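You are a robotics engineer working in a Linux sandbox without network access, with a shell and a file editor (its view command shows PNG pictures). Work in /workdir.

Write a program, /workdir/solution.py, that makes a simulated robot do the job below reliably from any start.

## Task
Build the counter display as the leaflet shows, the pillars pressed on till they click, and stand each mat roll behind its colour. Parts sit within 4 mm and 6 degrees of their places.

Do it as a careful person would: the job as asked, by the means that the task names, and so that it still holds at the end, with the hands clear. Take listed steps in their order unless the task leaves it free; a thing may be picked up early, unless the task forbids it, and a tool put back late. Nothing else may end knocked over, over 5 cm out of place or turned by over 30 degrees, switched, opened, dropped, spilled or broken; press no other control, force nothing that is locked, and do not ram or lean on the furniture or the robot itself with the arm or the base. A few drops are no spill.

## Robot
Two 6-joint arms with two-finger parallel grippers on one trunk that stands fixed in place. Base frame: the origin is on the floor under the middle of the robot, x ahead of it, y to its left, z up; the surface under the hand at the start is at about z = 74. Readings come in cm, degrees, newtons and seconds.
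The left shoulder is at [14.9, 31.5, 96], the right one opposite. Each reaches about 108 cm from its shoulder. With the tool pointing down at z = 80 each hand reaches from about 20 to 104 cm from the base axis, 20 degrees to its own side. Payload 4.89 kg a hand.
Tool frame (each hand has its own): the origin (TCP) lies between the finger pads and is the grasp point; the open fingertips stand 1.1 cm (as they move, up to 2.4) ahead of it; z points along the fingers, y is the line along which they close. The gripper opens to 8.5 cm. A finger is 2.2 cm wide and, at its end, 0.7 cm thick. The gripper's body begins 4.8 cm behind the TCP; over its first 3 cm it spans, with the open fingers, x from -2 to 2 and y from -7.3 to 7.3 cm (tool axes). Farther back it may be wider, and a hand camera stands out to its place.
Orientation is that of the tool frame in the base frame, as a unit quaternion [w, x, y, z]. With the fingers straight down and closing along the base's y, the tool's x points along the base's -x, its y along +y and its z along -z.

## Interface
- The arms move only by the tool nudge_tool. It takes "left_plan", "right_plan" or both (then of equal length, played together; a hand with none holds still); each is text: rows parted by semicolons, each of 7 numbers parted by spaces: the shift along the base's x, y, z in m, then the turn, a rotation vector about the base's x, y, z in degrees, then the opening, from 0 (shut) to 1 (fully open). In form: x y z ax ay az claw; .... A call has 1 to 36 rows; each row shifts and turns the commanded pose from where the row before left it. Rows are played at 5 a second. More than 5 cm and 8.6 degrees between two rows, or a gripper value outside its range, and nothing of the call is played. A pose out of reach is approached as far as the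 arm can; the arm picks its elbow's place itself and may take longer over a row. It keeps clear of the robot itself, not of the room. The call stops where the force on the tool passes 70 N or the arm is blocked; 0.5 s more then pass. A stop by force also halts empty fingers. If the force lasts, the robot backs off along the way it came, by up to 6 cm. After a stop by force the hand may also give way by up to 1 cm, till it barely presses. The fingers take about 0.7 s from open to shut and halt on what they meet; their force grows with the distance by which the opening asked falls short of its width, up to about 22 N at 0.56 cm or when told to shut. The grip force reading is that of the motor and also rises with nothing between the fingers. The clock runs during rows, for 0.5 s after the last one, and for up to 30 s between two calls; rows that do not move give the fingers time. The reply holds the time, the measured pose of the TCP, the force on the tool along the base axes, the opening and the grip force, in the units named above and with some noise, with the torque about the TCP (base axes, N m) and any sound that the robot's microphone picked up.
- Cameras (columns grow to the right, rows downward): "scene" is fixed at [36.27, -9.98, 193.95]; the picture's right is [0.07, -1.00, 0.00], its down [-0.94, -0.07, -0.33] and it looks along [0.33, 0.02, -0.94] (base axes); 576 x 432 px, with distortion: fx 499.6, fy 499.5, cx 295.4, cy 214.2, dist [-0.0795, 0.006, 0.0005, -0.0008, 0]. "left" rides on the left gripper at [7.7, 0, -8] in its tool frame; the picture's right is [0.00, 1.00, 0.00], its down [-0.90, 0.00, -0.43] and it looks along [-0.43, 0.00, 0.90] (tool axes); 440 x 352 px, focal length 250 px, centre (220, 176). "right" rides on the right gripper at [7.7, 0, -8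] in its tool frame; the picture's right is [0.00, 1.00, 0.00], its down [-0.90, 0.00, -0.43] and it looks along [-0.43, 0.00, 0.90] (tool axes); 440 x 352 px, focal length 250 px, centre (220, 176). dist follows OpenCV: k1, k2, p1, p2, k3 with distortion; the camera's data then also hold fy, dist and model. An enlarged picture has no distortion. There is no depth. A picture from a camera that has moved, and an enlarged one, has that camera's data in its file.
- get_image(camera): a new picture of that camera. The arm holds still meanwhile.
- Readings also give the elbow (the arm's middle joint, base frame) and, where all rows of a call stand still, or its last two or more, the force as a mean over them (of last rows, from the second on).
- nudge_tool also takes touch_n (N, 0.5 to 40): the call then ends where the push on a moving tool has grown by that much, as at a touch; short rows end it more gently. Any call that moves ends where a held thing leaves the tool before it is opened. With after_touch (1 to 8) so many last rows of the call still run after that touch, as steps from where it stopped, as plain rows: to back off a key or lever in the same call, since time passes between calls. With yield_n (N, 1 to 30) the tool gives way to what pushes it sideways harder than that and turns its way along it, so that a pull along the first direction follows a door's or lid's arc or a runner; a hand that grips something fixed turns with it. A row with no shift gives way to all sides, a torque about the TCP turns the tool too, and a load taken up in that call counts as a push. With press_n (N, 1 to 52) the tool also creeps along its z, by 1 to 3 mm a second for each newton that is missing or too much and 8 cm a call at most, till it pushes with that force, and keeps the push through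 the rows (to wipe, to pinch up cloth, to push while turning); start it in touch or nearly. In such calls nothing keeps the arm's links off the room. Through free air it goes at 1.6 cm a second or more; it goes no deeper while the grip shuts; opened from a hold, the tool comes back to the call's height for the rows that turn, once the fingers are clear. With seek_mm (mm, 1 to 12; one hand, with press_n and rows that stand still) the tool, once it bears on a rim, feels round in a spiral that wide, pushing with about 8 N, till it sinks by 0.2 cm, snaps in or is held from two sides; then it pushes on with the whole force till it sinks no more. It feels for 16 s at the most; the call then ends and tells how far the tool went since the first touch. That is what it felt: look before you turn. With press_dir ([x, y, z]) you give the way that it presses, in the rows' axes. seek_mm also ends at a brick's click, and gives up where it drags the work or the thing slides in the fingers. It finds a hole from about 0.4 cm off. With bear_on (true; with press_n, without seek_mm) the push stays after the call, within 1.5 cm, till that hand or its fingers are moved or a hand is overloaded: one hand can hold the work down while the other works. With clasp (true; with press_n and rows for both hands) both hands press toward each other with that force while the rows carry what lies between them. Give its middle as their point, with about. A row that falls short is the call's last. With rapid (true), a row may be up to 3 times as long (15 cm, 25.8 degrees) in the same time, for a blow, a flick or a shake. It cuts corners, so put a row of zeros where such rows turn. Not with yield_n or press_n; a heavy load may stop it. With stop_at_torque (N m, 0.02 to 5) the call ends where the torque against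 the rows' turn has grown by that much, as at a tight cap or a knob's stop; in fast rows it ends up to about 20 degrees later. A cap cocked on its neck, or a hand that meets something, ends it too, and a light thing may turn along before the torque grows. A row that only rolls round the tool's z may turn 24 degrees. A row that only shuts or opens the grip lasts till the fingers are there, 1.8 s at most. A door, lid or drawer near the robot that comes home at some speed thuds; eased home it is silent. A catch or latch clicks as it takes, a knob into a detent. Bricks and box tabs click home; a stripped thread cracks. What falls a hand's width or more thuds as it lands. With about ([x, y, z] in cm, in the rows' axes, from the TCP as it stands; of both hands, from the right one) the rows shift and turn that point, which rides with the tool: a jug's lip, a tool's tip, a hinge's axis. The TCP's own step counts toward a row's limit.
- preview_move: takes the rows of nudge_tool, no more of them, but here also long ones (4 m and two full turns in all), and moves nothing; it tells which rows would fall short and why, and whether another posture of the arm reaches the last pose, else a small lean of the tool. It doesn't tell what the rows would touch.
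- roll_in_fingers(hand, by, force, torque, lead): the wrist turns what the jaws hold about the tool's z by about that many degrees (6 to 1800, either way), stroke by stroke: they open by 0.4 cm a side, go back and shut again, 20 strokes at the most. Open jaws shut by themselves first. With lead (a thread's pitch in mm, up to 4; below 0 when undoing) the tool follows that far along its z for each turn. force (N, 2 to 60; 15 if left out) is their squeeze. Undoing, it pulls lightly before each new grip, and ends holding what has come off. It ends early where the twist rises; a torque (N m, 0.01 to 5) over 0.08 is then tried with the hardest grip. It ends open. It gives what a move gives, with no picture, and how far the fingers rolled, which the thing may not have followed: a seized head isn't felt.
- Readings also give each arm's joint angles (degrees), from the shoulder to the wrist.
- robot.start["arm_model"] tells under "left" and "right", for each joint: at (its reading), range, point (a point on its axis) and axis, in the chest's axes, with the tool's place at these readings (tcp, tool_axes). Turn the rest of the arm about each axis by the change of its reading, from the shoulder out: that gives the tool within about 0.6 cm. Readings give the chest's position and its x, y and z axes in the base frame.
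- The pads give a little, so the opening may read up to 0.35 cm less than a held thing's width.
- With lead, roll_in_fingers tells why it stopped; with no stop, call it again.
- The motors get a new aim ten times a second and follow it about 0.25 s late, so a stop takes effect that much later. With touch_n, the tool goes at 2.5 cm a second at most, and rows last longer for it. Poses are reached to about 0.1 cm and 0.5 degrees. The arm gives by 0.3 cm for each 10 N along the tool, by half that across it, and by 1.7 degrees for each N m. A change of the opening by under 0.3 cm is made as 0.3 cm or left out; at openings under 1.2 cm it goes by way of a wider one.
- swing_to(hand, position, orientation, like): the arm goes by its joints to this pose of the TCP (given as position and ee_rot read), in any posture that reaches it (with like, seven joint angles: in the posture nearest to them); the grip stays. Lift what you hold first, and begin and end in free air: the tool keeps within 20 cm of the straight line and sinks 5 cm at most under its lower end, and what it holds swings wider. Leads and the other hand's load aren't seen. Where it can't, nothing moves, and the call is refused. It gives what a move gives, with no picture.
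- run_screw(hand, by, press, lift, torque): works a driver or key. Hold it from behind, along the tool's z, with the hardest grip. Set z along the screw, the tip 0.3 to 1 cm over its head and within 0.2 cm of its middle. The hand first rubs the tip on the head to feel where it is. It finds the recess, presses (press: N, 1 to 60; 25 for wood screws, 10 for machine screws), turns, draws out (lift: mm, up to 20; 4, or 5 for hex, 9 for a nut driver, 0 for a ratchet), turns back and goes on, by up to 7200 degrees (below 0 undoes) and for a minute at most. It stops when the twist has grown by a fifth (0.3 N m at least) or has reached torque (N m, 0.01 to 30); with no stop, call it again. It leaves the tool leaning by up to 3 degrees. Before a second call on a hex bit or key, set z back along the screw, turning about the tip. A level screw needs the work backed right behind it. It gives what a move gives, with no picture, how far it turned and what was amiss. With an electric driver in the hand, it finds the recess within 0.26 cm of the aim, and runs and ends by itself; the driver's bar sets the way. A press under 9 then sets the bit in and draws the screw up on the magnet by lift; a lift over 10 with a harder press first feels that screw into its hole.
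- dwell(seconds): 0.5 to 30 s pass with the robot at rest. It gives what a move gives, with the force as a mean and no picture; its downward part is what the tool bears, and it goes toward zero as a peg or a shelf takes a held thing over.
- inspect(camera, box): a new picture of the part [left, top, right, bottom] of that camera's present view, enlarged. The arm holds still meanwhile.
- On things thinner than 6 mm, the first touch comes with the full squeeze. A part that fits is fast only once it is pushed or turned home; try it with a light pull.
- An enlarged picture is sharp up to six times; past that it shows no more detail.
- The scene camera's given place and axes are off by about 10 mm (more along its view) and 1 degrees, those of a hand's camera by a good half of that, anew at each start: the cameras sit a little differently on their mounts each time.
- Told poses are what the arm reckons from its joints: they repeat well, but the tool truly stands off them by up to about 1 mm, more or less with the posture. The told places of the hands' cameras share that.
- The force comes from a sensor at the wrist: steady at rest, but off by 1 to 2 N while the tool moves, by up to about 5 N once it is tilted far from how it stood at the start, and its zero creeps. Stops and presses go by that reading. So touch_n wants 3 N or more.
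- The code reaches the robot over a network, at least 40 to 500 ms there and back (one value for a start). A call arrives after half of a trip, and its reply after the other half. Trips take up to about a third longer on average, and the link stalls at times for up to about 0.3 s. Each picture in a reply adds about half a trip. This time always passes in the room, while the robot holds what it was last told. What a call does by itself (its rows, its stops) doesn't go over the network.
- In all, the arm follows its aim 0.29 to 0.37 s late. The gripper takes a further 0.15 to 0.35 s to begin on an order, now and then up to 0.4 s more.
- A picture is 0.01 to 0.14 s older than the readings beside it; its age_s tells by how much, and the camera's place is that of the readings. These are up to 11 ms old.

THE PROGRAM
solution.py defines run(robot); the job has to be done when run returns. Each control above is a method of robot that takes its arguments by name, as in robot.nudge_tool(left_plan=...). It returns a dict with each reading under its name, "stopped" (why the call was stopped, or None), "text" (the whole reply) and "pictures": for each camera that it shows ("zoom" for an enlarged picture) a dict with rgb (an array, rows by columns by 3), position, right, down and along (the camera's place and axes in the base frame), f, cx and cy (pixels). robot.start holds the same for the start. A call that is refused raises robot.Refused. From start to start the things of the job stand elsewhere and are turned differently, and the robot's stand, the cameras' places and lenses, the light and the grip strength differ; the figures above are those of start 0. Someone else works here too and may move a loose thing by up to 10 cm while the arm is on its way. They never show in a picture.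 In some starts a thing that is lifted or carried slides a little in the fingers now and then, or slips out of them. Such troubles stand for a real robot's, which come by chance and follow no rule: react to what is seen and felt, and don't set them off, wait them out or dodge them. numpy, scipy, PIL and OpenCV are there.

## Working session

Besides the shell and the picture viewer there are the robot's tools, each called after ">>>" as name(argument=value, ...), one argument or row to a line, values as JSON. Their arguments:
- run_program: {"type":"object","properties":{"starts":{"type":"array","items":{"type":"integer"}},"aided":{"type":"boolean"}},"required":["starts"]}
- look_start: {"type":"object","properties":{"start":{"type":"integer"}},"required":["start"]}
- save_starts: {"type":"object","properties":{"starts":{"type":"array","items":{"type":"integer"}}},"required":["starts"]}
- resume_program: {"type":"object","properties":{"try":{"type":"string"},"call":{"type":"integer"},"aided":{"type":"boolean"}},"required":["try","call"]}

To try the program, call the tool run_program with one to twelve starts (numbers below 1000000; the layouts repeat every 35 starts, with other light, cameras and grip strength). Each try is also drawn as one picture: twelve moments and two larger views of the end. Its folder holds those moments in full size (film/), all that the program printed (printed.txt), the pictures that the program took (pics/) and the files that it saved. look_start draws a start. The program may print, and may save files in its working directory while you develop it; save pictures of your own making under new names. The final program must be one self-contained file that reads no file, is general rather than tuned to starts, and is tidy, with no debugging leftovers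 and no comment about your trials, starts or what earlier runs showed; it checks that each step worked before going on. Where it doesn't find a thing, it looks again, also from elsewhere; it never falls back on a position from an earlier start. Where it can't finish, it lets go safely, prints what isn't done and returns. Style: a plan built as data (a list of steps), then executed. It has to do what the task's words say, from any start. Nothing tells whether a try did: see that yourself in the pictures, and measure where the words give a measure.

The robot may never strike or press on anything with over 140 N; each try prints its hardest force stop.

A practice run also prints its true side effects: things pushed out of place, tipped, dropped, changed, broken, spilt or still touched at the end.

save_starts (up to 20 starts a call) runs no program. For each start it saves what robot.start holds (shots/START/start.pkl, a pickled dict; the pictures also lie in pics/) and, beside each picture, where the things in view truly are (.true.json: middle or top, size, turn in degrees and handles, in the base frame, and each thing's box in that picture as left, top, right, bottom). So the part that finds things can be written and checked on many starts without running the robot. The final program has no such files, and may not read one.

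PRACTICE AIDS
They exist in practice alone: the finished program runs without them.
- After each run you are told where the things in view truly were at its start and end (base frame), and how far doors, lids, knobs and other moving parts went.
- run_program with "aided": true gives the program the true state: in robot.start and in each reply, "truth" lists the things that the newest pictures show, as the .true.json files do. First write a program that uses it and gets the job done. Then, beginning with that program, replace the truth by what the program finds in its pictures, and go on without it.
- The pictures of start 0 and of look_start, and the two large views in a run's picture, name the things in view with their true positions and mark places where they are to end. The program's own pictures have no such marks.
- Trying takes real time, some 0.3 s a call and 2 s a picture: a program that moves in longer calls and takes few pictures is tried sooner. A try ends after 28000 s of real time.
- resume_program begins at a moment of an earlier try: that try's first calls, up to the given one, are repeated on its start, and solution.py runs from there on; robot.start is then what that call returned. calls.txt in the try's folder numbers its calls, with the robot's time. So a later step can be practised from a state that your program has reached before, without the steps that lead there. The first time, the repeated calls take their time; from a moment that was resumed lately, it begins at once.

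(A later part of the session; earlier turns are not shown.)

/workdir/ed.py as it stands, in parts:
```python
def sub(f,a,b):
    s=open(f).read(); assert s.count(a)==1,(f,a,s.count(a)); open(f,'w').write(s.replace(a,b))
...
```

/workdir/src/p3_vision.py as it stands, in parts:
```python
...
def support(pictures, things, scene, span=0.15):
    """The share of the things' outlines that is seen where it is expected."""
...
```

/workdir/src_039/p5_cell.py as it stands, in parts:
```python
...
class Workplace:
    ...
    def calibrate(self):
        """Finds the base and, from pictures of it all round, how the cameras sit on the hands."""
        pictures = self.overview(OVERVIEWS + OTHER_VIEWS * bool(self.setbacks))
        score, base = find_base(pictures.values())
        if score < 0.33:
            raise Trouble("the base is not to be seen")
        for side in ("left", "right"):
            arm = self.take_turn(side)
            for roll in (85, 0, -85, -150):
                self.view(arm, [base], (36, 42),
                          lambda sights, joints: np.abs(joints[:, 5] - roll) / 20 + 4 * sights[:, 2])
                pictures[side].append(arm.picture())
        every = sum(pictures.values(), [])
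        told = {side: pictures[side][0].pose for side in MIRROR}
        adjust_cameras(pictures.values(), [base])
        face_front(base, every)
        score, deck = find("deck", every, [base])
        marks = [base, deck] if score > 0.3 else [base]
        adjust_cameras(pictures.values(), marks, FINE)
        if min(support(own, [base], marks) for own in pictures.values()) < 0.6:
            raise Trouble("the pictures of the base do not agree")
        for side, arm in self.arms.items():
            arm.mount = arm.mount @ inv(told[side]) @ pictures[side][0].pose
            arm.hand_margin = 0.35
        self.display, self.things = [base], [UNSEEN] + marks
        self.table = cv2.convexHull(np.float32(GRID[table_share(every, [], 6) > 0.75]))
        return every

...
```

```bash
cd /workdir && sed -n 291,560p src/p6_job.py
```

```text
        if np.abs(error[:, :2]).max() > 1.0:
            arm.go(shift(z=HEADROOM) @ wanted @ inv(arm.in_hand), 1.0)
            continue
        arm.go(wanted @ inv(arm.in_hand), 1.0)
        if np.abs(error[:, :2]).max() < 0.15 and np.abs(error[:, 2]).max() < HEADROOM + 0.5:
            break
    return True


def sits(work, part, seat):
    found, wanted = part.corners(), replace(part, pose=work.carrier().pose @ seat).corners()
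    return (np.abs(np.sort(found[:, 2]) - np.sort(wanted[:, 2])).max() < 0.55
            and np.linalg.norm((found - wanted).mean(0)[:2]) < 0.75)


def put_in(work, arm, place):
    """Carries the load to its place and lowers it in; returns its seat on the carrier."""
    part = arm.load
    seat, rise = hover(work, arm, place)
    for aim in AIMS:
        if not line_up(work, arm, seat, rise):
            pictures = pictures_of(work, arm, part, seat, False)
            work.rise(arm, 12)
            if not work.locate_display(pictures + pictures_of(work, arm, part, seat, False), work.things):
                raise Trouble("the display is not where it was")
            seat, rise = hover(work, arm, place)
            continue
        aside = shift(*level_frame(arm.tool)[:3, :3] @ aim)
        goal = aside @ work.carrier().pose @ seat @ inv(arm.in_hand)
        if any(aim):
            arm.go(shift(z=rise) @ goal)
        arm.feel(shift(z=-0.9) @ goal, 9 if part.kind == "pillar" else 6)
        if part.kind == "pillar" and 0.45 < arm.tool[2, 3] - goal[2, 3] < 1.8:
            arm.seek(CLICK_FORCE)
        short = arm.tool[2, 3] - goal[2, 3]
        if part.kind == "pillar" and "snap" in arm.heard:
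            return seat
        if part.kind in COLUMNS and short < 4:
            return seat  # it is through the deck, which would come along if it were drawn out askew
        # A wide part that is caught at one end turns in the fingers, so the height alone is no proof.
        if short < 0.45 and (part.kind not in WATCHED or sight_in(work, arm, seat) and sits(work, part, seat)):
            return seat
        arm.go(shift(z=max(rise, short + 1.2)) @ goal, 1.0)
    raise Trouble(f"the {part.kind} does not go in")


def press_home(arm, force):
    """Pushes straight down; tells whether the catch has clicked."""
    if "snap" not in arm.heard:
        arm.feel(shift(z=-2.0) @ arm.tool, force, 0.25)
    return "snap" in arm.heard


def press_with_fingertips(arm, pillar):
    """Pushes on a pillar's peg with the shut fingers, harder than its catch can withstand."""
    corner = np.sign(arm.tool[2, 0]) * -1.0 * min(abs(arm.tool[2, 0]) * 8, 1)
    on_peg = placed(arm.tool, apply(pillar.pose, 7.1 * UP)) @ shift(-corner, 0, -fingertip(0))
    start = arm.tool
    arm.go(shift(z=2) @ start)
    arm.set_opening(0)
    arm.go(shift(z=1.5) @ on_peg)
    arm.feel(shift(z=-0.5) @ on_peg, 4)
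    press_home(arm, 28)
    arm.go(shift(z=2) @ start)
    arm.set_opening(HANDLING["pillar"].opening)


def check_seat(work, arm, part, seat):
    """Looks at the part just let go of, which has to sit in its seat; returns how it leans."""
    pictures, others = pictures_of(work, arm, part, seat), work.all_but(part)
    play = [0.3, 0.3, 0.5, 2, 2, 2 * (part.kind == "deck")]
    if part.kind == "card":
        play = [0.2, 0.02, 0.1, 2, 0.3, 0.1]
        guesses = [Thing("card", part.pose @ turn(x=lean)) for lean in either_way(0, SLOT_PLAY)]
        part.pose = max(guesses, key=lambda guess: support(pictures, [guess], others, 0.25)).pose
    if not relate(work, pictures, part, Freedom([part], play)):
        raise Trouble("the display is not where it was")
    if max(support([picture], [part], work.things) for picture in pictures) < 0.35:
        raise Trouble(f"the {part.kind} is not in its seat")
    if not sits(work, part, seat):
        raise Trouble(f"the {part.kind} does not sit right")
    lean, part.pose = part.pose[:3, 2] - UP, work.carrier().pose @ seat
    return lean


def set_upright(work, arm, card, seat, lean):
    """A card that leans in the play of its slot is gripped again and let go of further over."""
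    tool = arm.tool @ shift(z=APPROACH)
    for _ in range(3):
        if np.degrees(np.linalg.norm(lean)) < SLOT_PLAY / 2:
            break
        tool = shift(*-0.15 * lean / np.linalg.norm(lean)) @ tool
        arm.go(tool, 1.0)
        arm.set_opening(0)
        let_go(arm, card)
        lean = check_seat(work, arm, card, seat)


# ---------------------------------------------------------------- the job

ATTEMPTS, ROUNDS = 5, 3


@dataclass
class Step:
    """One part to be fitted, its place on the base and, once done, the part that sits there."""
    kind: str
    place: np.ndarray
    name: str
    part: Thing = None

    def finish(self, work, part):
        self.part = part
        work.display.append(part)

    def is_open(self, work):
        return self.part not in work.display


def make_plan(base):
    """The leaflet's steps. Of like parts the farthest go first, so the hand need not pass them."""
    def farthest_first(places, side):
        shoulder = apply(inv(base.pose) @ MIRROR[side], SHOULDER)[:2]
        return sorted(places, key=lambda place: -np.linalg.norm(place - shoulder))

    colour_at = {x: kind for kind, x in COLUMNS.items()}
    plan = [Step("pillar", shift(x, y, 2.0), f"pillar {number + 1} on its stud")
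            for number, (x, y) in enumerate(farthest_first(STUDS, "right"))]
    plan += [Step("deck", shift(z=8.0), "the deck on the pillars")]
    plan += [Step(colour_at[x], shift(x, y, 1.2), f"the {'front' if y < 0 else 'back'} {colour_at[x]}")
             for x, y in farthest_first(RECESSES, "left")]
    return plan + [Step("card", shift(0, SLOT, 8.6), "the header card in its slot")]


def choose_part(work, step):
    """The loose part that suits a step best, as it stands and as it is to stand."""
    seated = Thing(step.kind, work.display[0].pose @ step.place)
    parts = work.loose(step.kind)
    in_the_way = ([part for part in parts if seated.gap(part.middle()) < 2]
                  or [part for part in parts if part.corners()[:, 2].min() > TABLE_TOP + 1.5])
    if not parts:
        raise Trouble(f"no {step.kind} is to be seen")
    return min(((Stance(part, work.all_but(part), skews=SKEWS if step.kind == "card" else (0,)),
                 Stance(seated, work.all_but(part), HEADROOM)) for part in in_the_way or parts),
               key=lambda stances: choose_grip(*stances, work.tried)[0])


def fetch(work, step):
    """Takes a part for this step with a grip that serves at its place; returns arm and part."""
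    for arm in work.loaded():
        return arm, arm.load
    source, target = choose_part(work, step)
    # A pillar or roll that already stands in its seat is not lifted: it might take more along.
    stays = source.part.is_rod() and sits(work, source.part, work.seat(step.place))
    if source.part.is_rod() and source.part.is_lying() and choose_grip(source, source)[0] == np.inf:
        slide_free(work, source.part)
        work.survey()
        source, target = choose_part(work, step)
    if step.kind == "pillar" and source.part.is_lying():
        examine(work, source.part)
        source, target = choose_part(work, step)
    if choose_grip(source, target)[0] >= BLIND and step.kind != "card" and not stays:
        move_over(work, source, target)
        source, target = choose_part(work, step)
    cost, side, number = choose_grip(source, target, work.tried)
    if cost == np.inf:
        raise Trouble(f"no grip serves for the {step.kind}")
    arm = approach(work, source, side, number)
    if not stays:
        pick_up(work, arm, source, number)
    return arm, source.part


def fit_part(work, step):
    arm, part = fetch(work, step)
    seat, arm.heard = work.seat(step.place), ""
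    if arm.load:
        seat = put_in(work, arm, step.place)
        clicked = step.kind == "pillar" and press_home(arm, CLICK_FORCE)
        part.pose = work.carrier().pose @ seat
        if clicked:
            step.finish(work, part)
            return let_go(arm, part)
        let_go(arm, part)
    lean = check_seat(work, arm, part, seat)
    if step.kind == "pillar":
        press_with_fingertips(arm, part)
        check_seat(work, arm, part, seat)
    if step.kind == "card":
        set_upright(work, arm, part, seat, lean)
    step.finish(work, part)


def free_hands(work, keep=None):
    """Forgets a load that is gone and puts down one that is held, unless it is of this kind."""
    for arm in work.loaded():
        if not arm.holds(arm.load):
            work.things.remove(arm.load)
            arm.hold(None)
        elif arm.load.kind != keep:
            put_down(work, arm)


def get_ready(work):
    """Takes stock of the table; after a trouble it looks anew, from more places."""
    for work.setbacks in range(ROUNDS):
        try:
            return work.survey(work.calibrate())
        except Trouble as trouble:
            print(f"looking round: {trouble}")
    raise Trouble("gave up on looking round")


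def carry_out(work, step):
    """Does a step; after a trouble it surveys the table and tries anew."""
    work.tried = []
    for work.setbacks in range(ATTEMPTS):
        try:
            if work.setbacks:
                free_hands(work, keep="card" if work.setbacks != 3 else None)
                work.survey()
            if step.is_open(work):
                fit_part(work, step)
            return
        except Trouble as trouble:
            print(f"{step.name}: {trouble}")
    raise Trouble(f"gave up on {step.name}")


def withdraw(work):
    """Leaves the hands empty and clear of everything."""
    try:
        free_hands(work)
    except Trouble as trouble:
        print(trouble)
        for arm in work.loaded():
            arm.feel(placed(arm.tool, at_height(arm.tool[:2, 3], 0)), 4)
            let_go(arm, arm.load)
    work.park_both()


def open_steps(work, plan):
    return [step for step in plan if step.is_open(work)]


def run(robot):
    work, plan = Workplace(robot), []
    try:
        get_ready(work)
        plan = make_plan(work.display[0])
        for _ in range(ROUNDS):
            for step in open_steps(work, plan):
                carry_out(work, step)
            work.survey()
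            if not open_steps(work, plan):
                break
    except Trouble as trouble:
        print(trouble)
    try:
        withdraw(work)
    except Trouble as trouble:
        print(f"clearing the hands: {trouble}")
    undone = [step.name for step in open_steps(work, plan)] if plan else ["everything"]
    print("Not done: " + ", ".join(undone) if undone else "The display is built.")
```

```bash
cd /workdir && cat t76.py && cat ed.py && cat sm.py && cat wrap.py | head -120
```

```text
from t61 import *
from multiprocessing import Pool
def one(d):
    G,marks,score=calib(d); base=marks[0]; every=G['right']+G['left']
    tr=[x for p in every for x in p.truth if x['name']=='display base'][-1]
    votes=np.zeros((3,3),int)
    for p in every:
        eye=apply(inv(base.pose),p.pose[:3,3])
        if eye[1]>-7.5-.25*np.linalg.norm(eye): continue
        for i,x in enumerate(COLUMNS.values()):
            l=p.read(p.labels,p.project(apply(base.pose,[(x+dx,-7.5,1.04) for dx in(-1,0,1)])[None])[0])
            votes[i]+=[(l==c).sum() for c in(RED,PINK,PURPLE)]
    return f"{d} {score:.2f} {[round(float(support(o,[base],marks)),2) for o in G.values()]} yaw {(yaw_of(base.pose)-tr['yaw']+180)%360-180:.1f} d {np.linalg.norm(base.pose[:2,3]-tr['centre'][:2]):.2f} tags {votes.argmax(1) if votes.sum(1).min() else '-'} {votes.max(1)}"
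ds=[d[5:] for r in sys.argv[1].split(',') for d in sorted(glob.glob(f'runs/{r}_*'))]
for r in Pool(2).map(one,ds): print(r)
def sub(f,a,b):
    s=open(f).read(); assert s.count(a)==1,(f,a,s.count(a)); open(f,'w').write(s.replace(a,b))
def between(f,a,b,new):
    s=open(f).read(); assert s.count(a)==1,(f,a); i=s.index(a); j=s.index(b,i) if b else len(s); open(f,'w').write(s[:i]+new+s[j:])
G,T,V,M,C,J=[f'/workdir/src/{n}.py' for n in('p1_geometry','p2_things','p3_vision','p4_motion','p5_cell','p6_job')]
import sys,glob,re
for d in sorted(glob.glob(f'runs/{sys.argv[1]}_*'),key=lambda x:int(x.split('start')[1])):
    L=open(d+'/log.txt').read().splitlines(); o=[]; cur=None
    for l in L:
        w=l.split()
        if 'STEP' in l: cur=[w[4][:2] if w[3]=='pillar' else ''.join(x[0] for x in w[4:6]) ,'',0,'']; cur[0]=('P' if w[3]=='pillar' else '')+cur[0]; o.append(cur)
        elif cur is None: continue
        elif 'PICK' in l: m=re.search(r'(left|right) grip \d+ tilt (\S+)',l); cur[1]+=m[1][0].upper()+m[2]
        elif re.search(r'\. [lr] [69] ',l): cur[2]+=1
        elif 'DROP' in l: cur[3]+=' DROP'
        elif 'slipped out' in l: pass
        elif 'move_over' in l and '!!' not in l: cur[3]+=' moved'
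        elif '!!' in l: cur[3]+=' !'+l.split('Trouble')[1][:34]
        elif 'sight False' in l: cur[3]+=' gone'
        elif 'SEEK' in l: cur[3]+=' seek'
        elif 'press_with' in l: cur[3]+=' tips'
        elif 'sight True' in l:
            v=[float(x) for x in re.search(r'inhand \[(.*?)\] \[(.*?)\]',l)[1].split()]; r=[float(x) for x in re.search(r'inhand \[(.*?)\] \[(.*?)\]',l)[2].split()]
            if max(map(abs,v))>.6 or max(map(abs,r))>3: cur[3]+=f' slid{max(map(abs,v)):.1f}/{max(map(abs,r)):.0f}'
    print(d.split('_')[1],' '.join(f"{a}:{b}{'x'+str(n) if n!=1 else ''}{'('+t.strip()+')' if t else ''}" for a,b,n,t in o), L[-1].split('END')[0].split()[0]+'s', next((' | '+' '.join(f'{k}{max(re.findall(k+r" (\S+)",l),default=None)}x{l.count(k)}' for k in('pill','deck','roll','card')) for l in L if 'FINAL' in l),''),'TRACEBACK' if any('Traceback' in l for l in L) else '')


# ================================================================ development wrapper
import pickle, time, traceback
_LOG = open('log.txt', 'w'); _PICS = []; _STATE = {'clock': 0, 'truth': {}, 'depth': 0, 'calls': 0}
np.set_printoptions(formatter={'float_kind': lambda v: f'{v:.2f}'.replace('0.', '.', int(abs(v) < .995)).replace('-.00', '0').replace('.00', '0' if abs(v) < .5 else '')}, linewidth=200)
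def log(*a):
    print(f"{_STATE['clock']:6.1f} #{_STATE['calls']:<3}" + ' ' * _STATE['depth'], *a, file=_LOG, flush=True)
class _Spy:
    def __init__(s, r): s.r = r; s.start = r.start; s.Refused = r.Refused
    def __getattr__(s, n):
        def call(**k):
            r = getattr(s.r, n)(**k); _STATE['calls'] += 1
            _STATE['clock'] = r.get('clock', _STATE['clock'])
            if r.get('truth') is not None and r.get('pictures'): _STATE['truth'] = r['truth']
            if n == 'nudge_tool':
                side = 'left' if 'left_plan' in k else 'right'
                if r['stopped'] or r.get('heard') or 'touch_n' in k or 'seek_mm' in k:
                    log('.', side[0], k.get('touch_n') or ('SEEK' if 'seek_mm' in k else None), str(r['stopped'])[:0 if 'as was asked' in str(r['stopped']) else 200], 'heard' if r.get('heard') else '', r.get('heard') or '', 'p', r[side + '_position'], 'F', r[side + '_wrist_force'], 'gap', r[side + '_finger_gap'])
            return r
        return call
_pinit = Picture.__init__
def _pi(s, shot, pose, gains):
    _pinit(s, shot, pose, gains); s.shot = shot; s.number = len(_PICS); s.truth = _STATE['truth']; _PICS.append(s)
Picture.__init__ = _pi
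_NAMES = {'base': 'display base', 'deck': 'hole deck', 'card': 'header card', 'pillar': 'pillar', 'roll holder': 'roll holder', 'leaflet': 'leaflet'}
def _terr(t, pics):
    c = apply(t.pose, [0, 0, {'pillar': 3.55, 'leaflet': 13.25, 'base': 1.5, 'deck': 1.3, 'roll holder': 1.6}.get(t.kind, 7.5)])
    q = min((x for p in pics for x in (p.truth or []) if x['name'] == _NAMES.get(t.kind, 'mat roll')), key=lambda x: np.linalg.norm(c - x['centre']), default=None)
    return '' if q is None else f"err {c - q['centre']}" + (f" yaw {(yaw_of(t.pose) - q['yaw'] + 90) % 180 - 90:.1f}" if t.kind in ('base', 'deck', 'card') else '') + f" tilt {np.degrees(np.arccos(min(1, abs(t.pose[2, 2])))):.1f}/{q['tilt']}"
_SNAPS = []
def _snap(tag, pics, things, scene):
    _SNAPS.append((tag, [(p.number, p.pose.copy(), p.labels == 0) for p in pics[:6]], [scene.index(t) if t in scene else None for t in things], [(t.kind, t.pose.copy(), t.squeeze) for t in scene]))
def _wrap(owner, name, after=None):
    f = getattr(owner, name) if isinstance(owner, type) else owner[name]
    def g(*a, **k):
        pre = after(a, None, None) if after else None
        _STATE['depth'] += 1
        try: r = f(*a, **k)
        except Trouble as e:
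            if not getattr(e, 'told', 0): log('!!', name, type(e).__name__, e); e.told = 1
            raise
        finally: _STATE['depth'] -= 1
        if after: after(a, r, pre or True)
        return r
    setattr(owner, name, g) if isinstance(owner, type) else owner.__setitem__(name, g)
def _a_settle(a, r, pre):
    t = a[1][0]
    if pre is None: return [t.pose]
    if len(a) < 5 and (len(a[0]) <= 4 or not r):
        log('settle', t.kind, r, 'pic', a[0][0].number, 'moved', (t.pose - pre[0])[:3, 3], f'sup {support(a[0], a[1], a[3]):.2f}', _terr(t, a[0]))
        _snap('settle', a[0], a[1], list(a[3]))
def _a_sight(a, r, pre):
    w, arm = a[0], a[1]
    if pre is None: return [arm.in_hand, w.carrier().pose, len(_PICS)]
    P = _PICS[pre[2]:]; d = arm.in_hand @ inv(pre[0])
    log('sight', r, 'pic', pre[2], 'inhand', d[:3, 3], turn_between(np.eye(4), d), f'sup {support(P, [arm.load], w.things):.2f}', 'carrier', (w.carrier().pose - pre[1])[:2, 3], f'{yaw_of(w.carrier().pose @ inv(pre[1])):.2f} sup {support(P, w.marks(), w.things):.2f}', _terr(arm.load, P), '|', _terr(w.carrier(), P).split(' tilt')[0])
    _snap('sight', P, [arm.load] + w.marks(), list(w.things))
def _a_check(a, r, pre):
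    pass
_cs = check_seat
def check_seat(work, arm, part, seat):
    n = len(_PICS)
    lean = None
    try: lean = _cs(work, arm, part, seat); return lean
    finally:
        P = _PICS[n:]; d = inv(work.carrier().pose @ seat) @ part.pose
        log('CHECK pic', n, *(('off', d[:3, 3], turn_between(np.eye(4), d)) if lean is None else ('lean', np.degrees(lean[:2]))), f'sup {support(P, [part], work.things):.2f} carrier {support(P, work.marks(), work.things):.2f}', _terr(part, P))
        _snap('check', P, [part] + work.marks(), list(work.things))
def _a_pick(a, r, pre):
    if pre is None:
        G = a[2].handling.grips[a[3]][1]
        log('PICK', a[2].part.kind, a[1].side, 'grip', a[3], f'tilt {np.degrees(np.arctan2(G[0, 2], -G[2, 2])):.0f}', 'at', a[2].part.pose[:3, 3], f'cost {a[2].best(a[1].side, a[3])[0]:.1f}')
def _a_locate(a, r, pre):
    if pre is not None:
        log('LOCATE', r, ' '.join(f'{t.kind[:4]}{"*" * (t in a[0].display)} {support(a[1], [t], a[0].things):.2f}' + (' ' + _terr(t, a[1])[4:].split(']')[0] + ']' if max([0] + [abs(float(v)) for v in _terr(t, a[1])[5:].split(']')[0].split()]) > .3 else '') for t in a[0].things if t.kind not in ('card holder', 'unseen')))
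        _snap('locate', a[1], [t for t in a[0].things if t.kind not in ('card holder', 'unseen')], list(a[0].things))
def _a_step(a, r, pre):
    if pre is None: log('STEP', a[1].name)
_wrap(globals(), 'follow', _a_settle); _wrap(Workplace, 'locate', _a_locate)
_wrap(globals(), 'sight_in', _a_sight); _wrap(globals(), 'pick_up', _a_pick); _wrap(globals(), 'approach'); _wrap(globals(), 'fit_part', _a_step)
for _n in ('travel', 'calibrate', 'survey', 'view'): _wrap(Workplace, _n)
for _n in _EXTRA: _wrap(globals(), _n, lambda a, r, pre, _n=_n: log(_n, '->', r if isinstance(r, bool) else '') if pre and _n not in ('hover', 'put_in', 'check_seat', 'fetch') else None)
def _final():
    tr = {}
    for p in _PICS[-6:]:
        for x in p.truth or []: tr[x['name'], tuple(np.round(x['centre'], 0))] = x
    base = next((x for x in tr.values() if x['name'] == 'display base'), None)
    if base is None: return
    B = inv(shift(*base['centre'][:2], 74) @ turn(z=base['yaw'])); out = []; ok = 0
    want = {'pillar': [(x, y, 5.55) for x, y in STUDS], 'hole deck': [(0, 0, 9.3)], 'header card': [(0, s * SLOT, 16.1) for s in (1, -1)], 'mat roll': [(x, s * y, 8.7) for x, y in RECESSES for s in (1, -1)]}
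    for x in tr.values():
        if x['name'] in want:
            e = min((apply(B, x['centre']) - w for w in want[x['name']]), key=np.linalg.norm)
            out.append(f"{x['name'].split()[-1][:4]} {np.linalg.norm(e):.2f}/{x['tilt']}")
    log('FINAL', ' '.join(sorted(out)))
_run = run
def run(robot):
    t0 = time.time()
    try: _run(_Spy(robot))
    except Exception: log(traceback.format_exc()); print(traceback.format_exc()[-400:])
    try: _final()
    except Exception: log(traceback.format_exc())
    log('END', f'real {time.time() - t0:.0f}s cpu {time.process_time():.0f}s pics {len(_PICS)}')
    pickle.dump(([dict(p.shot, pose=p.pose, gains=p.gains, truth=p.truth) for p in _PICS], _SNAPS), open('dev.pkl', 'wb'))
```

```bash
cd /workdir && python3 - <<'E'
from ed import *
sub(C,"""        if min(support(own, [base], marks) for own in pictures.values()) < 0.6:
""","""        enough = 0.6 - 0.1 * self.setbacks  # if it stays low, the camera is blurry
        if min(support(own, [base], marks) for own in pictures.values()) < enough:
""")
E
./mkdev.sh; cat mkdev.sh; awk 'length>110 {print FILENAME": "FNR": "length}' src/*.py; python3 -m pyflakes src/p1_geometry.py 2>&1 | head -2
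```

```text
#!/bin/bash
cd /workdir; (cat src/p*.py; echo; echo "_EXTRA=[n for n in ('press_home','examine','slide_free','set_upright','press_with_fingertips','move_over','put_down','set_down','final_check','free_hands','hover','put_in','check_seat','fetch') if n in globals()]"; cat wrap.py) > solution.py; python3 -m py_compile solution.py
src/p3_vision.py: 99: 122
src/p4_motion.py: 192: 113
src/p4_motion.py: 204: 115
src/p4_motion.py: 283: 113
src/p4_motion.py: 332: 114
src/p4_motion.py: 353: 122
src/p5_cell.py: 105: 111
src/p6_job.py: 331: 111
python3.13: No module named pyflakes
```

>>> run_program(
  starts=[94,108,112,113,114,115,116,117,118,119,120,121],
  aided=true,
)

```text
start 94: the program ran to its end; ended at 707 s after 336 calls; force stops 0; side effects: none; picture: runs/041_start94/film.png
truly, at the start (base frame, cm): display base middle [80.2, 0.3, 75.5], turned -104.0 degrees; mat roll middle [83.0, 28.3, 82.1], turned 60.0 degrees; mat roll middle [77.1, 22.5, 82.1], turned 110.0 degrees; header card middle [96.4, 27.1, 83.1], turned -104.0 degrees; mat roll middle [77.2, 34.1, 82.1], turned -90.0 degrees; mat roll middle [82.9, 22.5, 82.1], turned 160.0 degrees; hole deck middle [87.3, -36.5, 75.3], turned 82.0 degrees; mat roll middle [83.0, 34.1, 82.1], turned -40.0 degrees; mat roll middle [77.2, 28.3, 82.1], turned 10.0 degrees; pillar middle [75.2, -16.6, 75.0], turned 12.0 degrees; pillar middle [75.0, -28.2, 77.5], turned -108.0 degrees; pillar middle [66.8, -13.7, 77.5], turned -109.0 degrees; pillar middle [63.6, -33.3, 75.0], turned 24.0 degrees
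truly, at the end (base frame, cm): display base middle [80.1, 0.2, 75.5], turned -105.0 degrees; mat roll middle [77.4, 6.9, 82.7], turned 0.0 degrees; mat roll middle [83.0, 5.4, 82.7], turned 6.0 degrees; header card middle [85.9, -1.3, 90.1], turned 75.0 degrees; mat roll middle [81.6, -0.2, 82.7], turned -106.0 degrees; mat roll middle [76.0, 1.2, 82.7], turned 55.0 degrees; hole deck middle [80.2, 0.2, 83.3], turned -105.0 degrees; mat roll middle [80.1, -5.9, 82.7], turned 65.0 degrees; mat roll middle [74.5, -4.3, 82.7], turned -20.0 degrees; pillar middle [71.9, -8.4, 79.6], turned -164.0 degrees; pillar middle [77.2, 11.7, 79.6], turned -78.0 degrees; pillar middle [88.3, 8.8, 79.6], turned -102.0 degrees; pillar middle [82.9, -11.3, 79.6], turned -164.0 degrees
The display is built.

start 108: the program ran to its end; ended at 562 s after 262 calls; force stops 0; side effects: none; picture: runs/041_start108/film.png
truly, at the start (base frame, cm): display base middle [82.8, -5.4, 75.5], turned 42.0 degrees; mat roll middle [75.5, 25.1, 82.1], turned 42.0 degrees; mat roll middle [68.2, 21.3, 82.1], turned 92.0 degrees; header card middle [99.6, 22.1, 83.1], turned -114.0 degrees; mat roll middle [71.7, 32.4, 82.1], turned -108.0 degrees; mat roll middle [73.7, 19.6, 82.1], turned 142.0 degrees; hole deck middle [83.9, -34.5, 75.3], turned -36.0 degrees; mat roll middle [77.2, 30.6, 82.1], turned -58.0 degrees; mat roll middle [70.0, 26.8, 82.1], turned -8.0 degrees; pillar middle [64.0, -10.4, 77.5], turned -86.0 degrees; pillar middle [63.5, -19.8, 77.5], turned -69.0 degrees; pillar middle [66.0, -29.1, 77.5], turned -64.0 degrees; pillar middle [67.0, -35.0, 77.5], turned -80.0 degrees; roll holder middle [72.7, 26.0, 75.6], turned -108.0 degrees
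truly, at the end (base frame, cm): display base middle [82.8, -5.4, 75.5], turned 42.0 degrees; mat roll middle [77.3, -8.0, 82.7], turned 39.0 degrees; mat roll middle [81.1, -12.3, 82.7], turned 74.0 degrees; header card middle [78.9, -1.2, 90.1], turned -138.0 degrees; mat roll middle [81.7, -4.1, 82.7], turned -111.0 degrees; mat roll middle [85.4, -8.4, 82.7], turned 139.0 degrees; hole deck middle [82.7, -5.4, 83.3], turned 42.0 degrees; mat roll middle [86.0, -0.2, 82.7], turned -16.0 degrees; mat roll middle [89.7, -4.6, 82.7], turned -26.0 degrees; pillar middle [94.3, -2.7, 79.6], turned -74.0 degrees; pillar middle [71.2, -8.1, 79.6], turned -72.0 degrees; pillar middle [86.7, 5.8, 79.6], turned -38.0 degrees; pillar middle [78.8, -16.6, 79.6], turned -69.0 degrees
The display is built.

start 112: the program ran to its end; ended at 557 s after 252 calls; force stops 0; side effects: none; picture: runs/041_start112/film.png
truly, at the start (base frame, cm): display base middle [84.8, -2.2, 75.5], turned -9.0 degrees; mat roll middle [76.2, 25.1, 82.1], turned 55.0 degrees; mat roll middle [69.9, 19.9, 82.1], turned 105.0 degrees; header card middle [91.3, 23.5, 83.1], turned -123.0 degrees; mat roll middle [71.0, 31.4, 82.1], turned -95.0 degrees; mat roll middle [75.7, 19.4, 82.1], turned 155.0 degrees; hole deck middle [87.3, -34.3, 75.3], turned -81.0 degrees; mat roll middle [76.7, 30.9, 82.1], turned -45.0 degrees; mat roll middle [70.4, 25.6, 82.1], turned 5.0 degrees; pillar middle [71.9, -14.8, 77.5], turned -72.0 degrees; pillar middle [71.2, -24.9, 75.0], turned 103.0 degrees; pillar middle [66.7, -29.6, 77.5], turned -90.0 degrees; pillar middle [72.4, -32.6, 77.5], turned -102.0 degrees; roll holder middle [73.3, 25.4, 75.6], turned -95.0 degrees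; card holder middle [91.3, 23.5, 75.7], turned -123.0 degrees
truly, at the end (base frame, cm): display base middle [84.8, -2.2, 75.5], turned -9.0 degrees; mat roll middle [78.5, -5.3, 82.7], turned 31.0 degrees; mat roll middle [79.4, 0.4, 82.7], turned 65.0 degrees; header card middle [85.7, 3.5, 90.1], turned 171.0 degrees; mat roll middle [84.2, -6.2, 82.7], turned -119.0 degrees; mat roll middle [85.1, -0.5, 82.7], turned -33.0 degrees; hole deck middle [84.8, -2.1, 83.3], turned -9.0 degrees; mat roll middle [90.9, -1.4, 82.7], turned 36.0 degrees; mat roll middle [89.8, -7.2, 82.7], turned -19.0 degrees; pillar middle [75.4, 5.1, 79.6], turned -67.0 degrees; pillar middle [73.6, -6.2, 79.6], turned -160.0 degrees; pillar middle [95.9, 1.9, 79.6], turned -70.0 degrees; pillar middle [94.1, -9.4, 79.6], turned -96.0 degrees
The display is built.

start 113: the program ran to its end; ended at 591 s after 260 calls; force stops 0; side effects: none; picture: runs/041_start113/film.png
truly, at the start (base frame, cm): display base middle [74.4, -6.4, 75.5], turned -2.0 degrees; mat roll middle [75.4, 20.4, 82.1], turned 32.0 degrees; mat roll middle [67.6, 18.0, 82.1], turned 82.0 degrees; header card middle [94.5, 25.2, 83.1], turned -126.0 degrees; mat roll middle [73.0, 28.2, 82.1], turned -118.0 degrees; mat roll middle [72.7, 15.3, 82.1], turned 132.0 degrees; hole deck middle [83.0, -35.9, 75.3], turned 159.0 degrees; mat roll middle [78.1, 25.5, 82.1], turned -68.0 degrees; mat roll middle [70.3, 23.1, 82.1], turned -18.0 degrees; pillar middle [77.8, -17.5, 77.5], turned -110.0 degrees; pillar middle [62.2, -24.7, 77.5], turned -94.0 degrees; pillar middle [61.6, -35.5, 77.5], turned -106.0 degrees; pillar middle [61.2, -31.1, 77.5], turned -100.0 degrees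; roll holder middle [72.8, 21.7, 75.6], turned -118.0 degrees; card holder middle [94.5, 25.2, 75.7], turned -126.0 degrees
truly, at the end (base frame, cm): display base middle [74.4, -6.4, 75.5], turned -2.0 degrees; mat roll middle [68.2, -10.4, 82.7], turned 15.0 degrees; mat roll middle [68.6, -4.6, 82.7], turned 48.0 degrees; header card middle [74.6, -0.7, 90.1], turned 178.0 degrees; mat roll middle [74.1, -10.6, 82.7], turned -150.0 degrees; mat roll middle [74.4, -4.7, 82.7], turned -20.0 degrees; hole deck middle [74.3, -6.4, 83.3], turned -2.0 degrees; mat roll middle [80.2, -4.9, 82.7], turned -51.0 degrees; mat roll middle [79.8, -10.8, 82.7], turned -35.0 degrees; pillar middle [84.9, -1.0, 79.6], turned -98.0 degrees; pillar middle [84.5, -12.4, 79.6], turned -80.0 degrees; pillar middle [63.8, -11.7, 79.6], turned -94.0 degrees; pillar middle [64.2, -0.3, 79.6], turned -72.0 degrees
The display is built.

start 114: the program ran to its end; ended at 741 s after 275 calls; force stops 0; side effects: none; picture: runs/041_start114/film.png
truly, at the start (base frame, cm): display base middle [91.1, 15.3, 75.5], turned -2.0 degrees; mat roll middle [89.9, 42.2, 82.1], turned 71.0 degrees; mat roll middle [85.3, 35.4, 82.1], turned 121.0 degrees; header card middle [103.1, 37.5, 83.1], turned -91.0 degrees; mat roll middle [83.1, 46.8, 82.1], turned -79.0 degrees; mat roll middle [91.0, 36.5, 82.1], turned 171.0 degrees; hole deck middle [93.8, -13.7, 75.3], turned 112.0 degrees; mat roll middle [88.8, 47.9, 82.1], turned -29.0 degrees; mat roll middle [84.2, 41.1, 82.1], turned 21.0 degrees; pillar middle [76.8, -0.3, 75.0], turned -152.0 degrees; pillar middle [77.7, -10.6, 77.5], turned -127.0 degrees; pillar middle [77.2, -14.8, 77.5], turned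 -77.0 degrees; pillar middle [78.6, -25.3, 77.5], turned -66.0 degrees
truly, at the end (base frame, cm): display base middle [91.0, 15.6, 75.5], turned -5.0 degrees; mat roll middle [85.3, 17.7, 82.7], turned 6.0 degrees; mat roll middle [84.9, 11.9, 82.7], turned 115.0 degrees; header card middle [91.5, 21.2, 90.1], turned -5.0 degrees; mat roll middle [90.6, 11.4, 82.7], turned -99.0 degrees; mat roll middle [91.1, 17.2, 82.7], turned 76.0 degrees; hole deck middle [91.0, 15.5, 83.3], turned -5.0 degrees; mat roll middle [96.4, 10.9, 82.7], turned -19.0 degrees; mat roll middle [96.9, 16.7, 82.7], turned -74.0 degrees; pillar middle [80.2, 10.7, 79.6], turned 163.0 degrees; pillar middle [100.9, 9.0, 79.6], turned -71.0 degrees; pillar middle [81.1, 22.1, 79.6], turned -52.0 degrees; pillar middle [101.9, 20.4, 79.6], turned -41.0 degrees
The display is built.

start 115: the program ran to its end; ended at 640 s after 263 calls; force stops 0; side effects: none; picture: runs/041_start115/film.png
truly, at the start (base frame, cm): display base middle [85.3, -6.1, 75.5], turned 5.0 degrees; mat roll middle [77.6, 28.5, 82.1], turned 74.0 degrees; mat roll middle [73.4, 21.5, 82.1], turned 124.0 degrees; header card middle [92.9, 32.9, 83.1], turned -119.0 degrees; mat roll middle [70.5, 32.8, 82.1], turned -76.0 degrees; mat roll middle [79.0, 22.9, 82.1], turned 174.0 degrees; hole deck middle [84.9, -34.7, 75.3], turned 62.0 degrees; mat roll middle [76.2, 34.2, 82.1], turned -26.0 degrees; mat roll middle [71.9, 27.1, 82.1], turned 24.0 degrees; pillar middle [66.7, -14.5, 75.0], turned -165.0 degrees; pillar middle [61.3, -19.5, 77.5], turned -73.0 degrees; pillar middle [67.9, -26.1, 75.0], turned 134.0 degrees; pillar middle [61.6, -28.4, 77.5], turned -84.0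 degrees; roll holder middle [74.8, 27.8, 75.6], turned -76.0 degrees; card holder middle [92.9, 32.9, 75.7], turned -119.0 degrees
truly, at the end (base frame, cm): display base middle [85.2, -6.1, 75.5], turned 5.0 degrees; mat roll middle [79.8, -10.6, 82.7], turned 45.0 degrees; mat roll middle [79.4, -4.9, 82.7], turned 84.0 degrees; header card middle [84.9, -0.4, 90.1], turned -176.0 degrees; mat roll middle [85.6, -10.2, 82.7], turned -102.0 degrees; mat roll middle [85.2, -4.6, 82.7], turned -106.0 degrees; hole deck middle [85.3, -6.1, 83.3], turned 4.0 degrees; mat roll middle [91.4, -9.8, 82.7], turned 68.0 degrees; mat roll middle [90.8, -4.2, 82.7], turned 14.0 degrees; pillar middle [75.3, -12.7, 79.6], turned 156.0 degrees; pillar middle [96.1, -11.0, 79.6], turned -84.0 degrees; pillar middle [74.4, -1.3, 79.6], turned -160.0 degrees; pillar middle [95.1, 0.4, 79.6], turned -64.0 degrees
The display is built.

start 116: the program ran to its end; ended at 623 s after 266 calls; force stops 0; side effects: none; picture: runs/041_start116/film.png
truly, at the start (base frame, cm): display base middle [86.7, -0.5, 75.5], turned 1.0 degrees; mat roll middle [82.2, 23.8, 82.1], turned 61.0 degrees; mat roll middle [76.6, 17.8, 82.1], turned 111.0 degrees; header card middle [102.0, 29.6, 83.1], turned -103.0 degrees; mat roll middle [76.3, 29.4, 82.1], turned -89.0 degrees; mat roll middle [82.4, 18.0, 82.1], turned 161.0 degrees; hole deck middle [94.9, -28.9, 75.3], turned 108.0 degrees; mat roll middle [82.1, 29.6, 82.1], turned -39.0 degrees; mat roll middle [76.4, 23.6, 82.1], turned 11.0 degrees; pillar middle [78.4, -15.6, 75.0], turned -178.0 degrees; pillar middle [78.5, -20.9, 77.5], turned -81.0 degrees; pillar middle [75.3, -29.5, 77.5],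 turned -82.0 degrees; pillar middle [76.7, -35.0, 75.0], turned -158.0 degrees
truly, at the end (base frame, cm): display base middle [86.6, -0.5, 75.5], turned 1.0 degrees; mat roll middle [80.7, 1.0, 82.7], turned 17.0 degrees; mat roll middle [80.7, -4.8, 82.7], turned 97.0 degrees; header card middle [86.5, 5.2, 90.1], turned -180.0 degrees; mat roll middle [86.6, -4.7, 82.7], turned -119.0 degrees; mat roll middle [86.6, 1.2, 82.7], turned 72.0 degrees; hole deck middle [86.6, -0.5, 83.3], turned 1.0 degrees; mat roll middle [92.3, 1.2, 82.7], turned 52.0 degrees; mat roll middle [92.3, -4.6, 82.7], turned -12.0 degrees; pillar middle [76.2, 5.0, 79.6], turned 166.0 degrees; pillar middle [97.0, 5.3, 79.6], turned -65.0 degrees; pillar middle [97.1, -6.1, 79.6], turned -66.0 degrees; pillar middle [76.3, -6.4, 79.6], turned -165.0 degrees
The display is built.

start 117: the program ran to its end; ended at 620 s after 264 calls; force stops 0; side effects: none; picture: runs/041_start117/film.png
truly, at the start (base frame, cm): display base middle [86.7, 2.4, 75.5], turned -7.0 degrees; mat roll middle [79.8, 30.5, 82.1], turned 79.0 degrees; mat roll middle [76.2, 23.1, 82.1], turned 129.0 degrees; header card middle [97.8, 26.2, 83.1], turned -79.0 degrees; mat roll middle [72.5, 34.1, 82.1], turned -71.0 degrees; mat roll middle [81.7, 25.0, 82.1], turned 179.0 degrees; hole deck middle [93.1, -22.7, 75.3], turned 3.0 degrees; mat roll middle [78.0, 36.0, 82.1], turned -21.0 degrees; mat roll middle [74.3, 28.6, 82.1], turned 29.0 degrees; pillar middle [67.6, -10.9, 77.5], turned -108.0 degrees; pillar middle [74.2, -16.7, 75.0], turned -41.0 degrees; pillar middle [66.0, -25.1, 77.5], turned -90.0 degrees; pillar middle [76.3, -32.8, 77.5], turned -99.0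 degrees
truly, at the end (base frame, cm): display base middle [86.5, 2.3, 75.5], turned -7.0 degrees; mat roll middle [80.3, -1.0, 82.7], turned 56.0 degrees; mat roll middle [80.9, 4.8, 82.7], turned 76.0 degrees; header card middle [87.2, 8.0, 90.1], turned -7.0 degrees; mat roll middle [85.9, -1.7, 82.7], turned -93.0 degrees; mat roll middle [86.7, 4.0, 82.7], turned 66.0 degrees; hole deck middle [86.5, 2.4, 83.3], turned -7.0 degrees; mat roll middle [91.6, -2.5, 82.7], turned 76.0 degrees; mat roll middle [92.4, 3.2, 82.7], turned 21.0 degrees; pillar middle [97.6, 6.7, 79.6], turned -85.0 degrees; pillar middle [75.5, -2.0, 79.6], turned -156.0 degrees; pillar middle [76.9, 9.3, 79.6], turned -67.0 degrees; pillar middle [96.1, -4.7, 79.6], turned -92.0 degrees
The display is built.

start 118: the program ran to its end; ended at 575 s after 251 calls; force stops 0; side effects: none; picture: runs/041_start118/film.png
truly, at the start (base frame, cm): display base middle [85.5, 5.1, 75.5], turned -176.0 degrees; mat roll middle [84.8, 27.3, 82.1], turned 63.0 degrees; mat roll middle [79.3, 21.2, 82.1], turned 113.0 degrees; header card middle [96.4, 32.2, 83.1], turned -82.0 degrees; mat roll middle [78.7, 32.7, 82.1], turned -87.0 degrees; mat roll middle [85.1, 21.5, 82.1], turned 163.0 degrees; hole deck middle [89.8, -26.6, 75.3], turned -117.0 degrees; mat roll middle [84.4, 33.1, 82.1], turned -37.0 degrees; mat roll middle [79.0, 27.0, 82.1], turned 13.0 degrees; pillar middle [73.9, -8.7, 77.5], turned -78.0 degrees; pillar middle [67.6, -16.6, 77.5], turned -103.0 degrees; pillar middle [73.3, -22.1, 75.0], turned -92.0 degrees; pillar middle [66.4, -26.8, 77.5], turned -65.0 degrees; roll holder middle [81.9, 27.1, 75.6], turned -87.0 degrees
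truly, at the end (base frame, cm): display base middle [85.4, 5.1, 75.5], turned -175.0 degrees; mat roll middle [90.9, 9.8, 82.7], turned 142.0 degrees; mat roll middle [91.3, 4.0, 82.7], turned 57.0 degrees; header card middle [86.0, -0.7, 90.1], turned 5.0 degrees; mat roll middle [85.2, 9.3, 82.7], turned -82.0 degrees; mat roll middle [85.5, 3.6, 82.7], turned 152.0 degrees; hole deck middle [85.5, 5.1, 83.3], turned -175.0 degrees; mat roll middle [79.3, 8.9, 82.7], turned -77.0 degrees; mat roll middle [79.8, 3.1, 82.7], turned -12.0 degrees; pillar middle [95.4, 11.6, 79.6], turned -58.0 degrees; pillar middle [74.6, 9.9, 79.6], turned -84.0 degrees; pillar middle [75.5, -1.4, 79.6], turned -161.0 degrees; pillar middle [96.3, 0.3, 79.6], turned -46.0 degrees
The display is built.

start 119: the program ran to its end; ended at 670 s after 265 calls; force stops 0; side effects: none; picture: runs/041_start119/film.png
truly, at the start (base frame, cm): display base middle [88.9, -9.0, 75.5], turned -18.0 degrees; mat roll middle [81.0, 21.5, 82.1], turned 81.0 degrees; mat roll middle [77.6, 14.0, 82.1], turned 131.0 degrees; header card middle [96.9, 13.7, 83.1], turned -84.0 degrees; mat roll middle [73.5, 24.9, 82.1], turned -69.0 degrees; mat roll middle [83.0, 16.1, 82.1], turned -179.0 degrees; hole deck middle [90.8, -38.5, 75.3], turned 60.0 degrees; mat roll middle [79.0, 26.9, 82.1], turned -19.0 degrees; mat roll middle [75.6, 19.5, 82.1], turned 31.0 degrees; pillar middle [69.4, -14.7, 75.0], turned -126.0 degrees; pillar middle [73.0, -32.6, 77.5], turned -122.0 degrees; pillar middle [72.4, -24.4, 77.5], turned -118.0 degrees; pillar middle [68.2, -42.8, 75.0], turned 1.0 degrees; roll holder middle [78.3, 20.5, 75.6], turned -69.0 degrees
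truly, at the end (base frame, cm): display base middle [88.9, -9.0, 75.5], turned -18.0 degrees; mat roll middle [84.0, -5.6, 82.7], turned 18.0 degrees; mat roll middle [82.1, -11.3, 82.7], turned 113.0 degrees; header card middle [90.6, -3.6, 90.1], turned -18.0 degrees; mat roll middle [87.7, -13.0, 82.7], turned -87.0 degrees; mat roll middle [89.4, -7.3, 82.7], turned 148.0 degrees; hole deck middle [88.9, -9.0, 83.3], turned -18.0 degrees; mat roll middle [95.0, -9.2, 82.7], turned 52.0 degrees; mat roll middle [93.1, -14.8, 82.7], turned -32.0 degrees; pillar middle [77.2, -11.2, 79.6], turned 148.0 degrees; pillar middle [97.0, -17.6, 79.6], turned -106.0 degrees; pillar middle [80.7, -0.4, 79.6], turned -152.0 degrees
The display is built.

start 120: the program ran to its end; ended at 548 s after 253 calls; force stops 0; side effects: none; picture: runs/041_start120/film.png
truly, at the start (base frame, cm): display base middle [82.6, -10.2, 75.5], turned -14.0 degrees; mat roll middle [81.5, 17.3, 82.1], turned 94.0 degrees; mat roll middle [80.0, 9.2, 82.1], turned 144.0 degrees; header card middle [98.2, 23.8, 83.1], turned -102.0 degrees; mat roll middle [73.5, 18.8, 82.1], turned -56.0 degrees; mat roll middle [84.8, 12.5, 82.1], turned -166.0 degrees; hole deck middle [88.9, -43.9, 75.3], turned 7.0 degrees; mat roll middle [78.2, 22.1, 82.1], turned -6.0 degrees; mat roll middle [76.7, 14.0, 82.1], turned 44.0 degrees; pillar middle [77.9, -26.4, 75.0], turned 29.0 degrees; pillar middle [68.0, -24.9, 77.5], turned -100.0 degrees; pillar middle [68.5, -38.0, 77.5], turned -72.0 degrees; pillar middle [84.6, -30.9, 77.5], turned -71.0 degrees
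truly, at the end (base frame, cm): display base middle [82.6, -10.2, 75.5], turned -14.0 degrees; mat roll middle [77.2, -7.2, 82.7], turned 51.0 degrees; mat roll middle [76.1, -12.8, 82.7], turned 131.0 degrees; header card middle [83.9, -4.6, 90.1], turned 166.0 degrees; mat roll middle [81.6, -14.1, 82.7], turned -70.0 degrees; mat roll middle [83.0, -8.6, 82.7], turned -134.0 degrees; hole deck middle [82.6, -10.1, 83.3], turned -14.0 degrees; mat roll middle [88.6, -9.8, 82.7], turned 41.0 degrees; mat roll middle [87.2, -15.5, 82.7], turned 78.0 degrees; pillar middle [71.2, -13.3, 79.6], turned -162.0 degrees; pillar middle [91.4, -18.2, 79.6], turned -99.0 degrees; pillar middle [73.9, -2.2, 79.6], turned -41.0 degrees; pillar middle [94.1, -7.1, 79.6], turned -55.0 degrees
The display is built.

start 121: the program ran to its end; ended at 584 s after 250 calls; force stops 0; side effects: none; picture: runs/041_start121/film.png
truly, at the start (base frame, cm): display base middle [79.1, 6.1, 75.5], turned -25.0 degrees; mat roll middle [78.3, 33.5, 82.1], turned 44.0 degrees; mat roll middle [71.1, 29.6, 82.1], turned 94.0 degrees; header card middle [98.6, 36.9, 83.1], turned -123.0 degrees; mat roll middle [74.4, 40.7, 82.1], turned -106.0 degrees; mat roll middle [76.6, 27.9, 82.1], turned 144.0 degrees; hole deck middle [78.6, -25.3, 75.3], turned -91.0 degrees; mat roll middle [79.9, 39.1, 82.1], turned -56.0 degrees; mat roll middle [72.7, 35.1, 82.1], turned -6.0 degrees; pillar middle [61.2, -1.8, 77.5], turned -89.0 degrees; pillar middle [66.3, -16.0, 77.5], turned -125.0 degrees; pillar middle [63.2, -22.3, 77.5], turned -76.0 degrees; pillar middle [67.4, -21.6, 77.5], turned -70.0 degrees; roll holder middle [75.5, 34.3, 75.6], turned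 -106.0 degrees
truly, at the end (base frame, cm): display base middle [79.1, 6.0, 75.5], turned -25.0 degrees; mat roll middle [74.4, 10.0, 82.7], turned -26.0 degrees; mat roll middle [71.9, 4.6, 82.7], turned 69.0 degrees; header card middle [81.4, 11.2, 90.1], turned 155.0 degrees; mat roll middle [77.2, 2.2, 82.7], turned -140.0 degrees; mat roll middle [79.6, 7.5, 82.7], turned -47.0 degrees; hole deck middle [79.1, 6.0, 83.3], turned -25.0 degrees; mat roll middle [85.0, 5.1, 82.7], turned 39.0 degrees; mat roll middle [82.5, -0.1, 82.7], turned -61.0 degrees; pillar middle [91.0, 6.9, 79.6], turned -69.0 degrees; pillar middle [86.2, -3.5, 79.6], turned -120.0 degrees; pillar middle [72.0, 15.5, 79.6], turned -32.0 degrees; pillar middle [67.3, 5.2, 79.6], turned -65.0 degrees
The display is built.
```

```bash
cd /workdir && python3 sm.py 041; cp -r src src_041
```

```text
start94 P1:L15 P2:R15 P3:R45 P4:R65 do:R-0 bp:L20 bp:L20 br:L20 fp:L20 fp:L20 fr:L20 hc:L-55x7 707.3s  | pill0.10/0x4 deck0.10/0x1 roll0.15/0x6 card0.30/2x1 
start108 P1:R15 P2:L15 P3:R15 P4:R15 do:R0 fp:R20 fp:R20 fr:R20 bp:L20 bp:L20 br:L20 hc:L55 561.6s  | pill0.10/0x4 deck0.10/0x1 roll0.24/0x6 card0.09/0x1 
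start112 P1:R30 P2:R15 P3:R15 P4:R45 do:R15 fp:R20 bp:L20 fp:L20 bp:L20 fr:L20 br:L20 hc:L20 557.2s  | pill0.13/0x4 deck0.10/0x1 roll0.18/0x6 card0.07/0x1 
start113 P1:L15 P2:R15 P3:L15 P4:L15 do:R-0 fp:R20 bp:L20 fp:L20 bp:L20 fr:R20 br:L20 hc:L20(slid0.7/1) 591.4s  | pill0.12/0x4 deck0.10/0x1 roll0.26/0x6 card0.00/0x1 
start114 P1:L30 P2:L30 P3:L15 P4:L45(seek) do:R0L0(moved) fp:L20 bp:L20 fp:L20 bp:L20 fr:L20 br:L20 hc:L55 740.7s  | pill0.15/0x4 deck0.10/0x1 roll0.06/0x6 card0.08/0x1 
start115 P1:R30 P2:R15 P3:R45 P4:L45 do:R0 fp:L30 bp:R20 fp:L20 bp:L20 fr:L20 br:L20 hc:L20 640.0s  | pill0.14/0x4 deck0.10/0x1 roll0.20/0x6 card0.20/0x1 
start116 P1:L30 P2:R30 P3:L45 P4:R45 do:R15 fp:R20 bp:L20 fp:L20 bp:L20 fr:R20 br:L20 hc:L55 623.2s  | pill0.14/0x4 deck0.00/0x1 roll0.17/0x6 card0.00/0x1 
start117 P1:L30(seek) P2:R30 P3:R15 P4:R45 do:R30 fp:L20 bp:L20 fp:L20 bp:L20 fr:L20 br:L20 hc:L40 619.7s  | pill0.10/0x4 deck0.10/0x1 roll0.21/0x6 card0.04/0x1 
start118 P1:L15 P2:R30 P3:L15 P4:R45 do:R-15 br:L20 fr:L20 bp:L20 fp:L20 bp:L20 fp:L20 hc:L20 575.4s  | pill0.17/0x4 deck0.10/0x1 roll0.17/0x6 card0.16/0x1 
start119 P1:R30 P2:R15 P3:R45 P4:L45 do:R15 fp:R20 bp:L45 fp:R20 bp:R20 fr:R20 br:L20 hc:L55 669.7s  | pill0.12/0x4 deck0.00/0x1 roll0.18/0x6 card0.06/0x1 
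start120 P1:R15 P2:R15 P3:R15 P4:R65 do:R0 fp:R20 bp:L30 fp:R20 bp:L20 fr:L20 br:L20 hc:L55 547.5s  | pill0.12/0x4 deck0.10/0x1 roll0.25/0x6 card0.11/0x1 
start121 P1:L15 P2:L15 P3:R15 P4:L15 do:R15 fp:L20 bp:L20 fp:L20 bp:L20 fr:L20 br:L20 hc:L20 583.6s  | pill0.15/0x4 deck0.00/0x1 roll0.18/0x6 card0.11/0x1 
```

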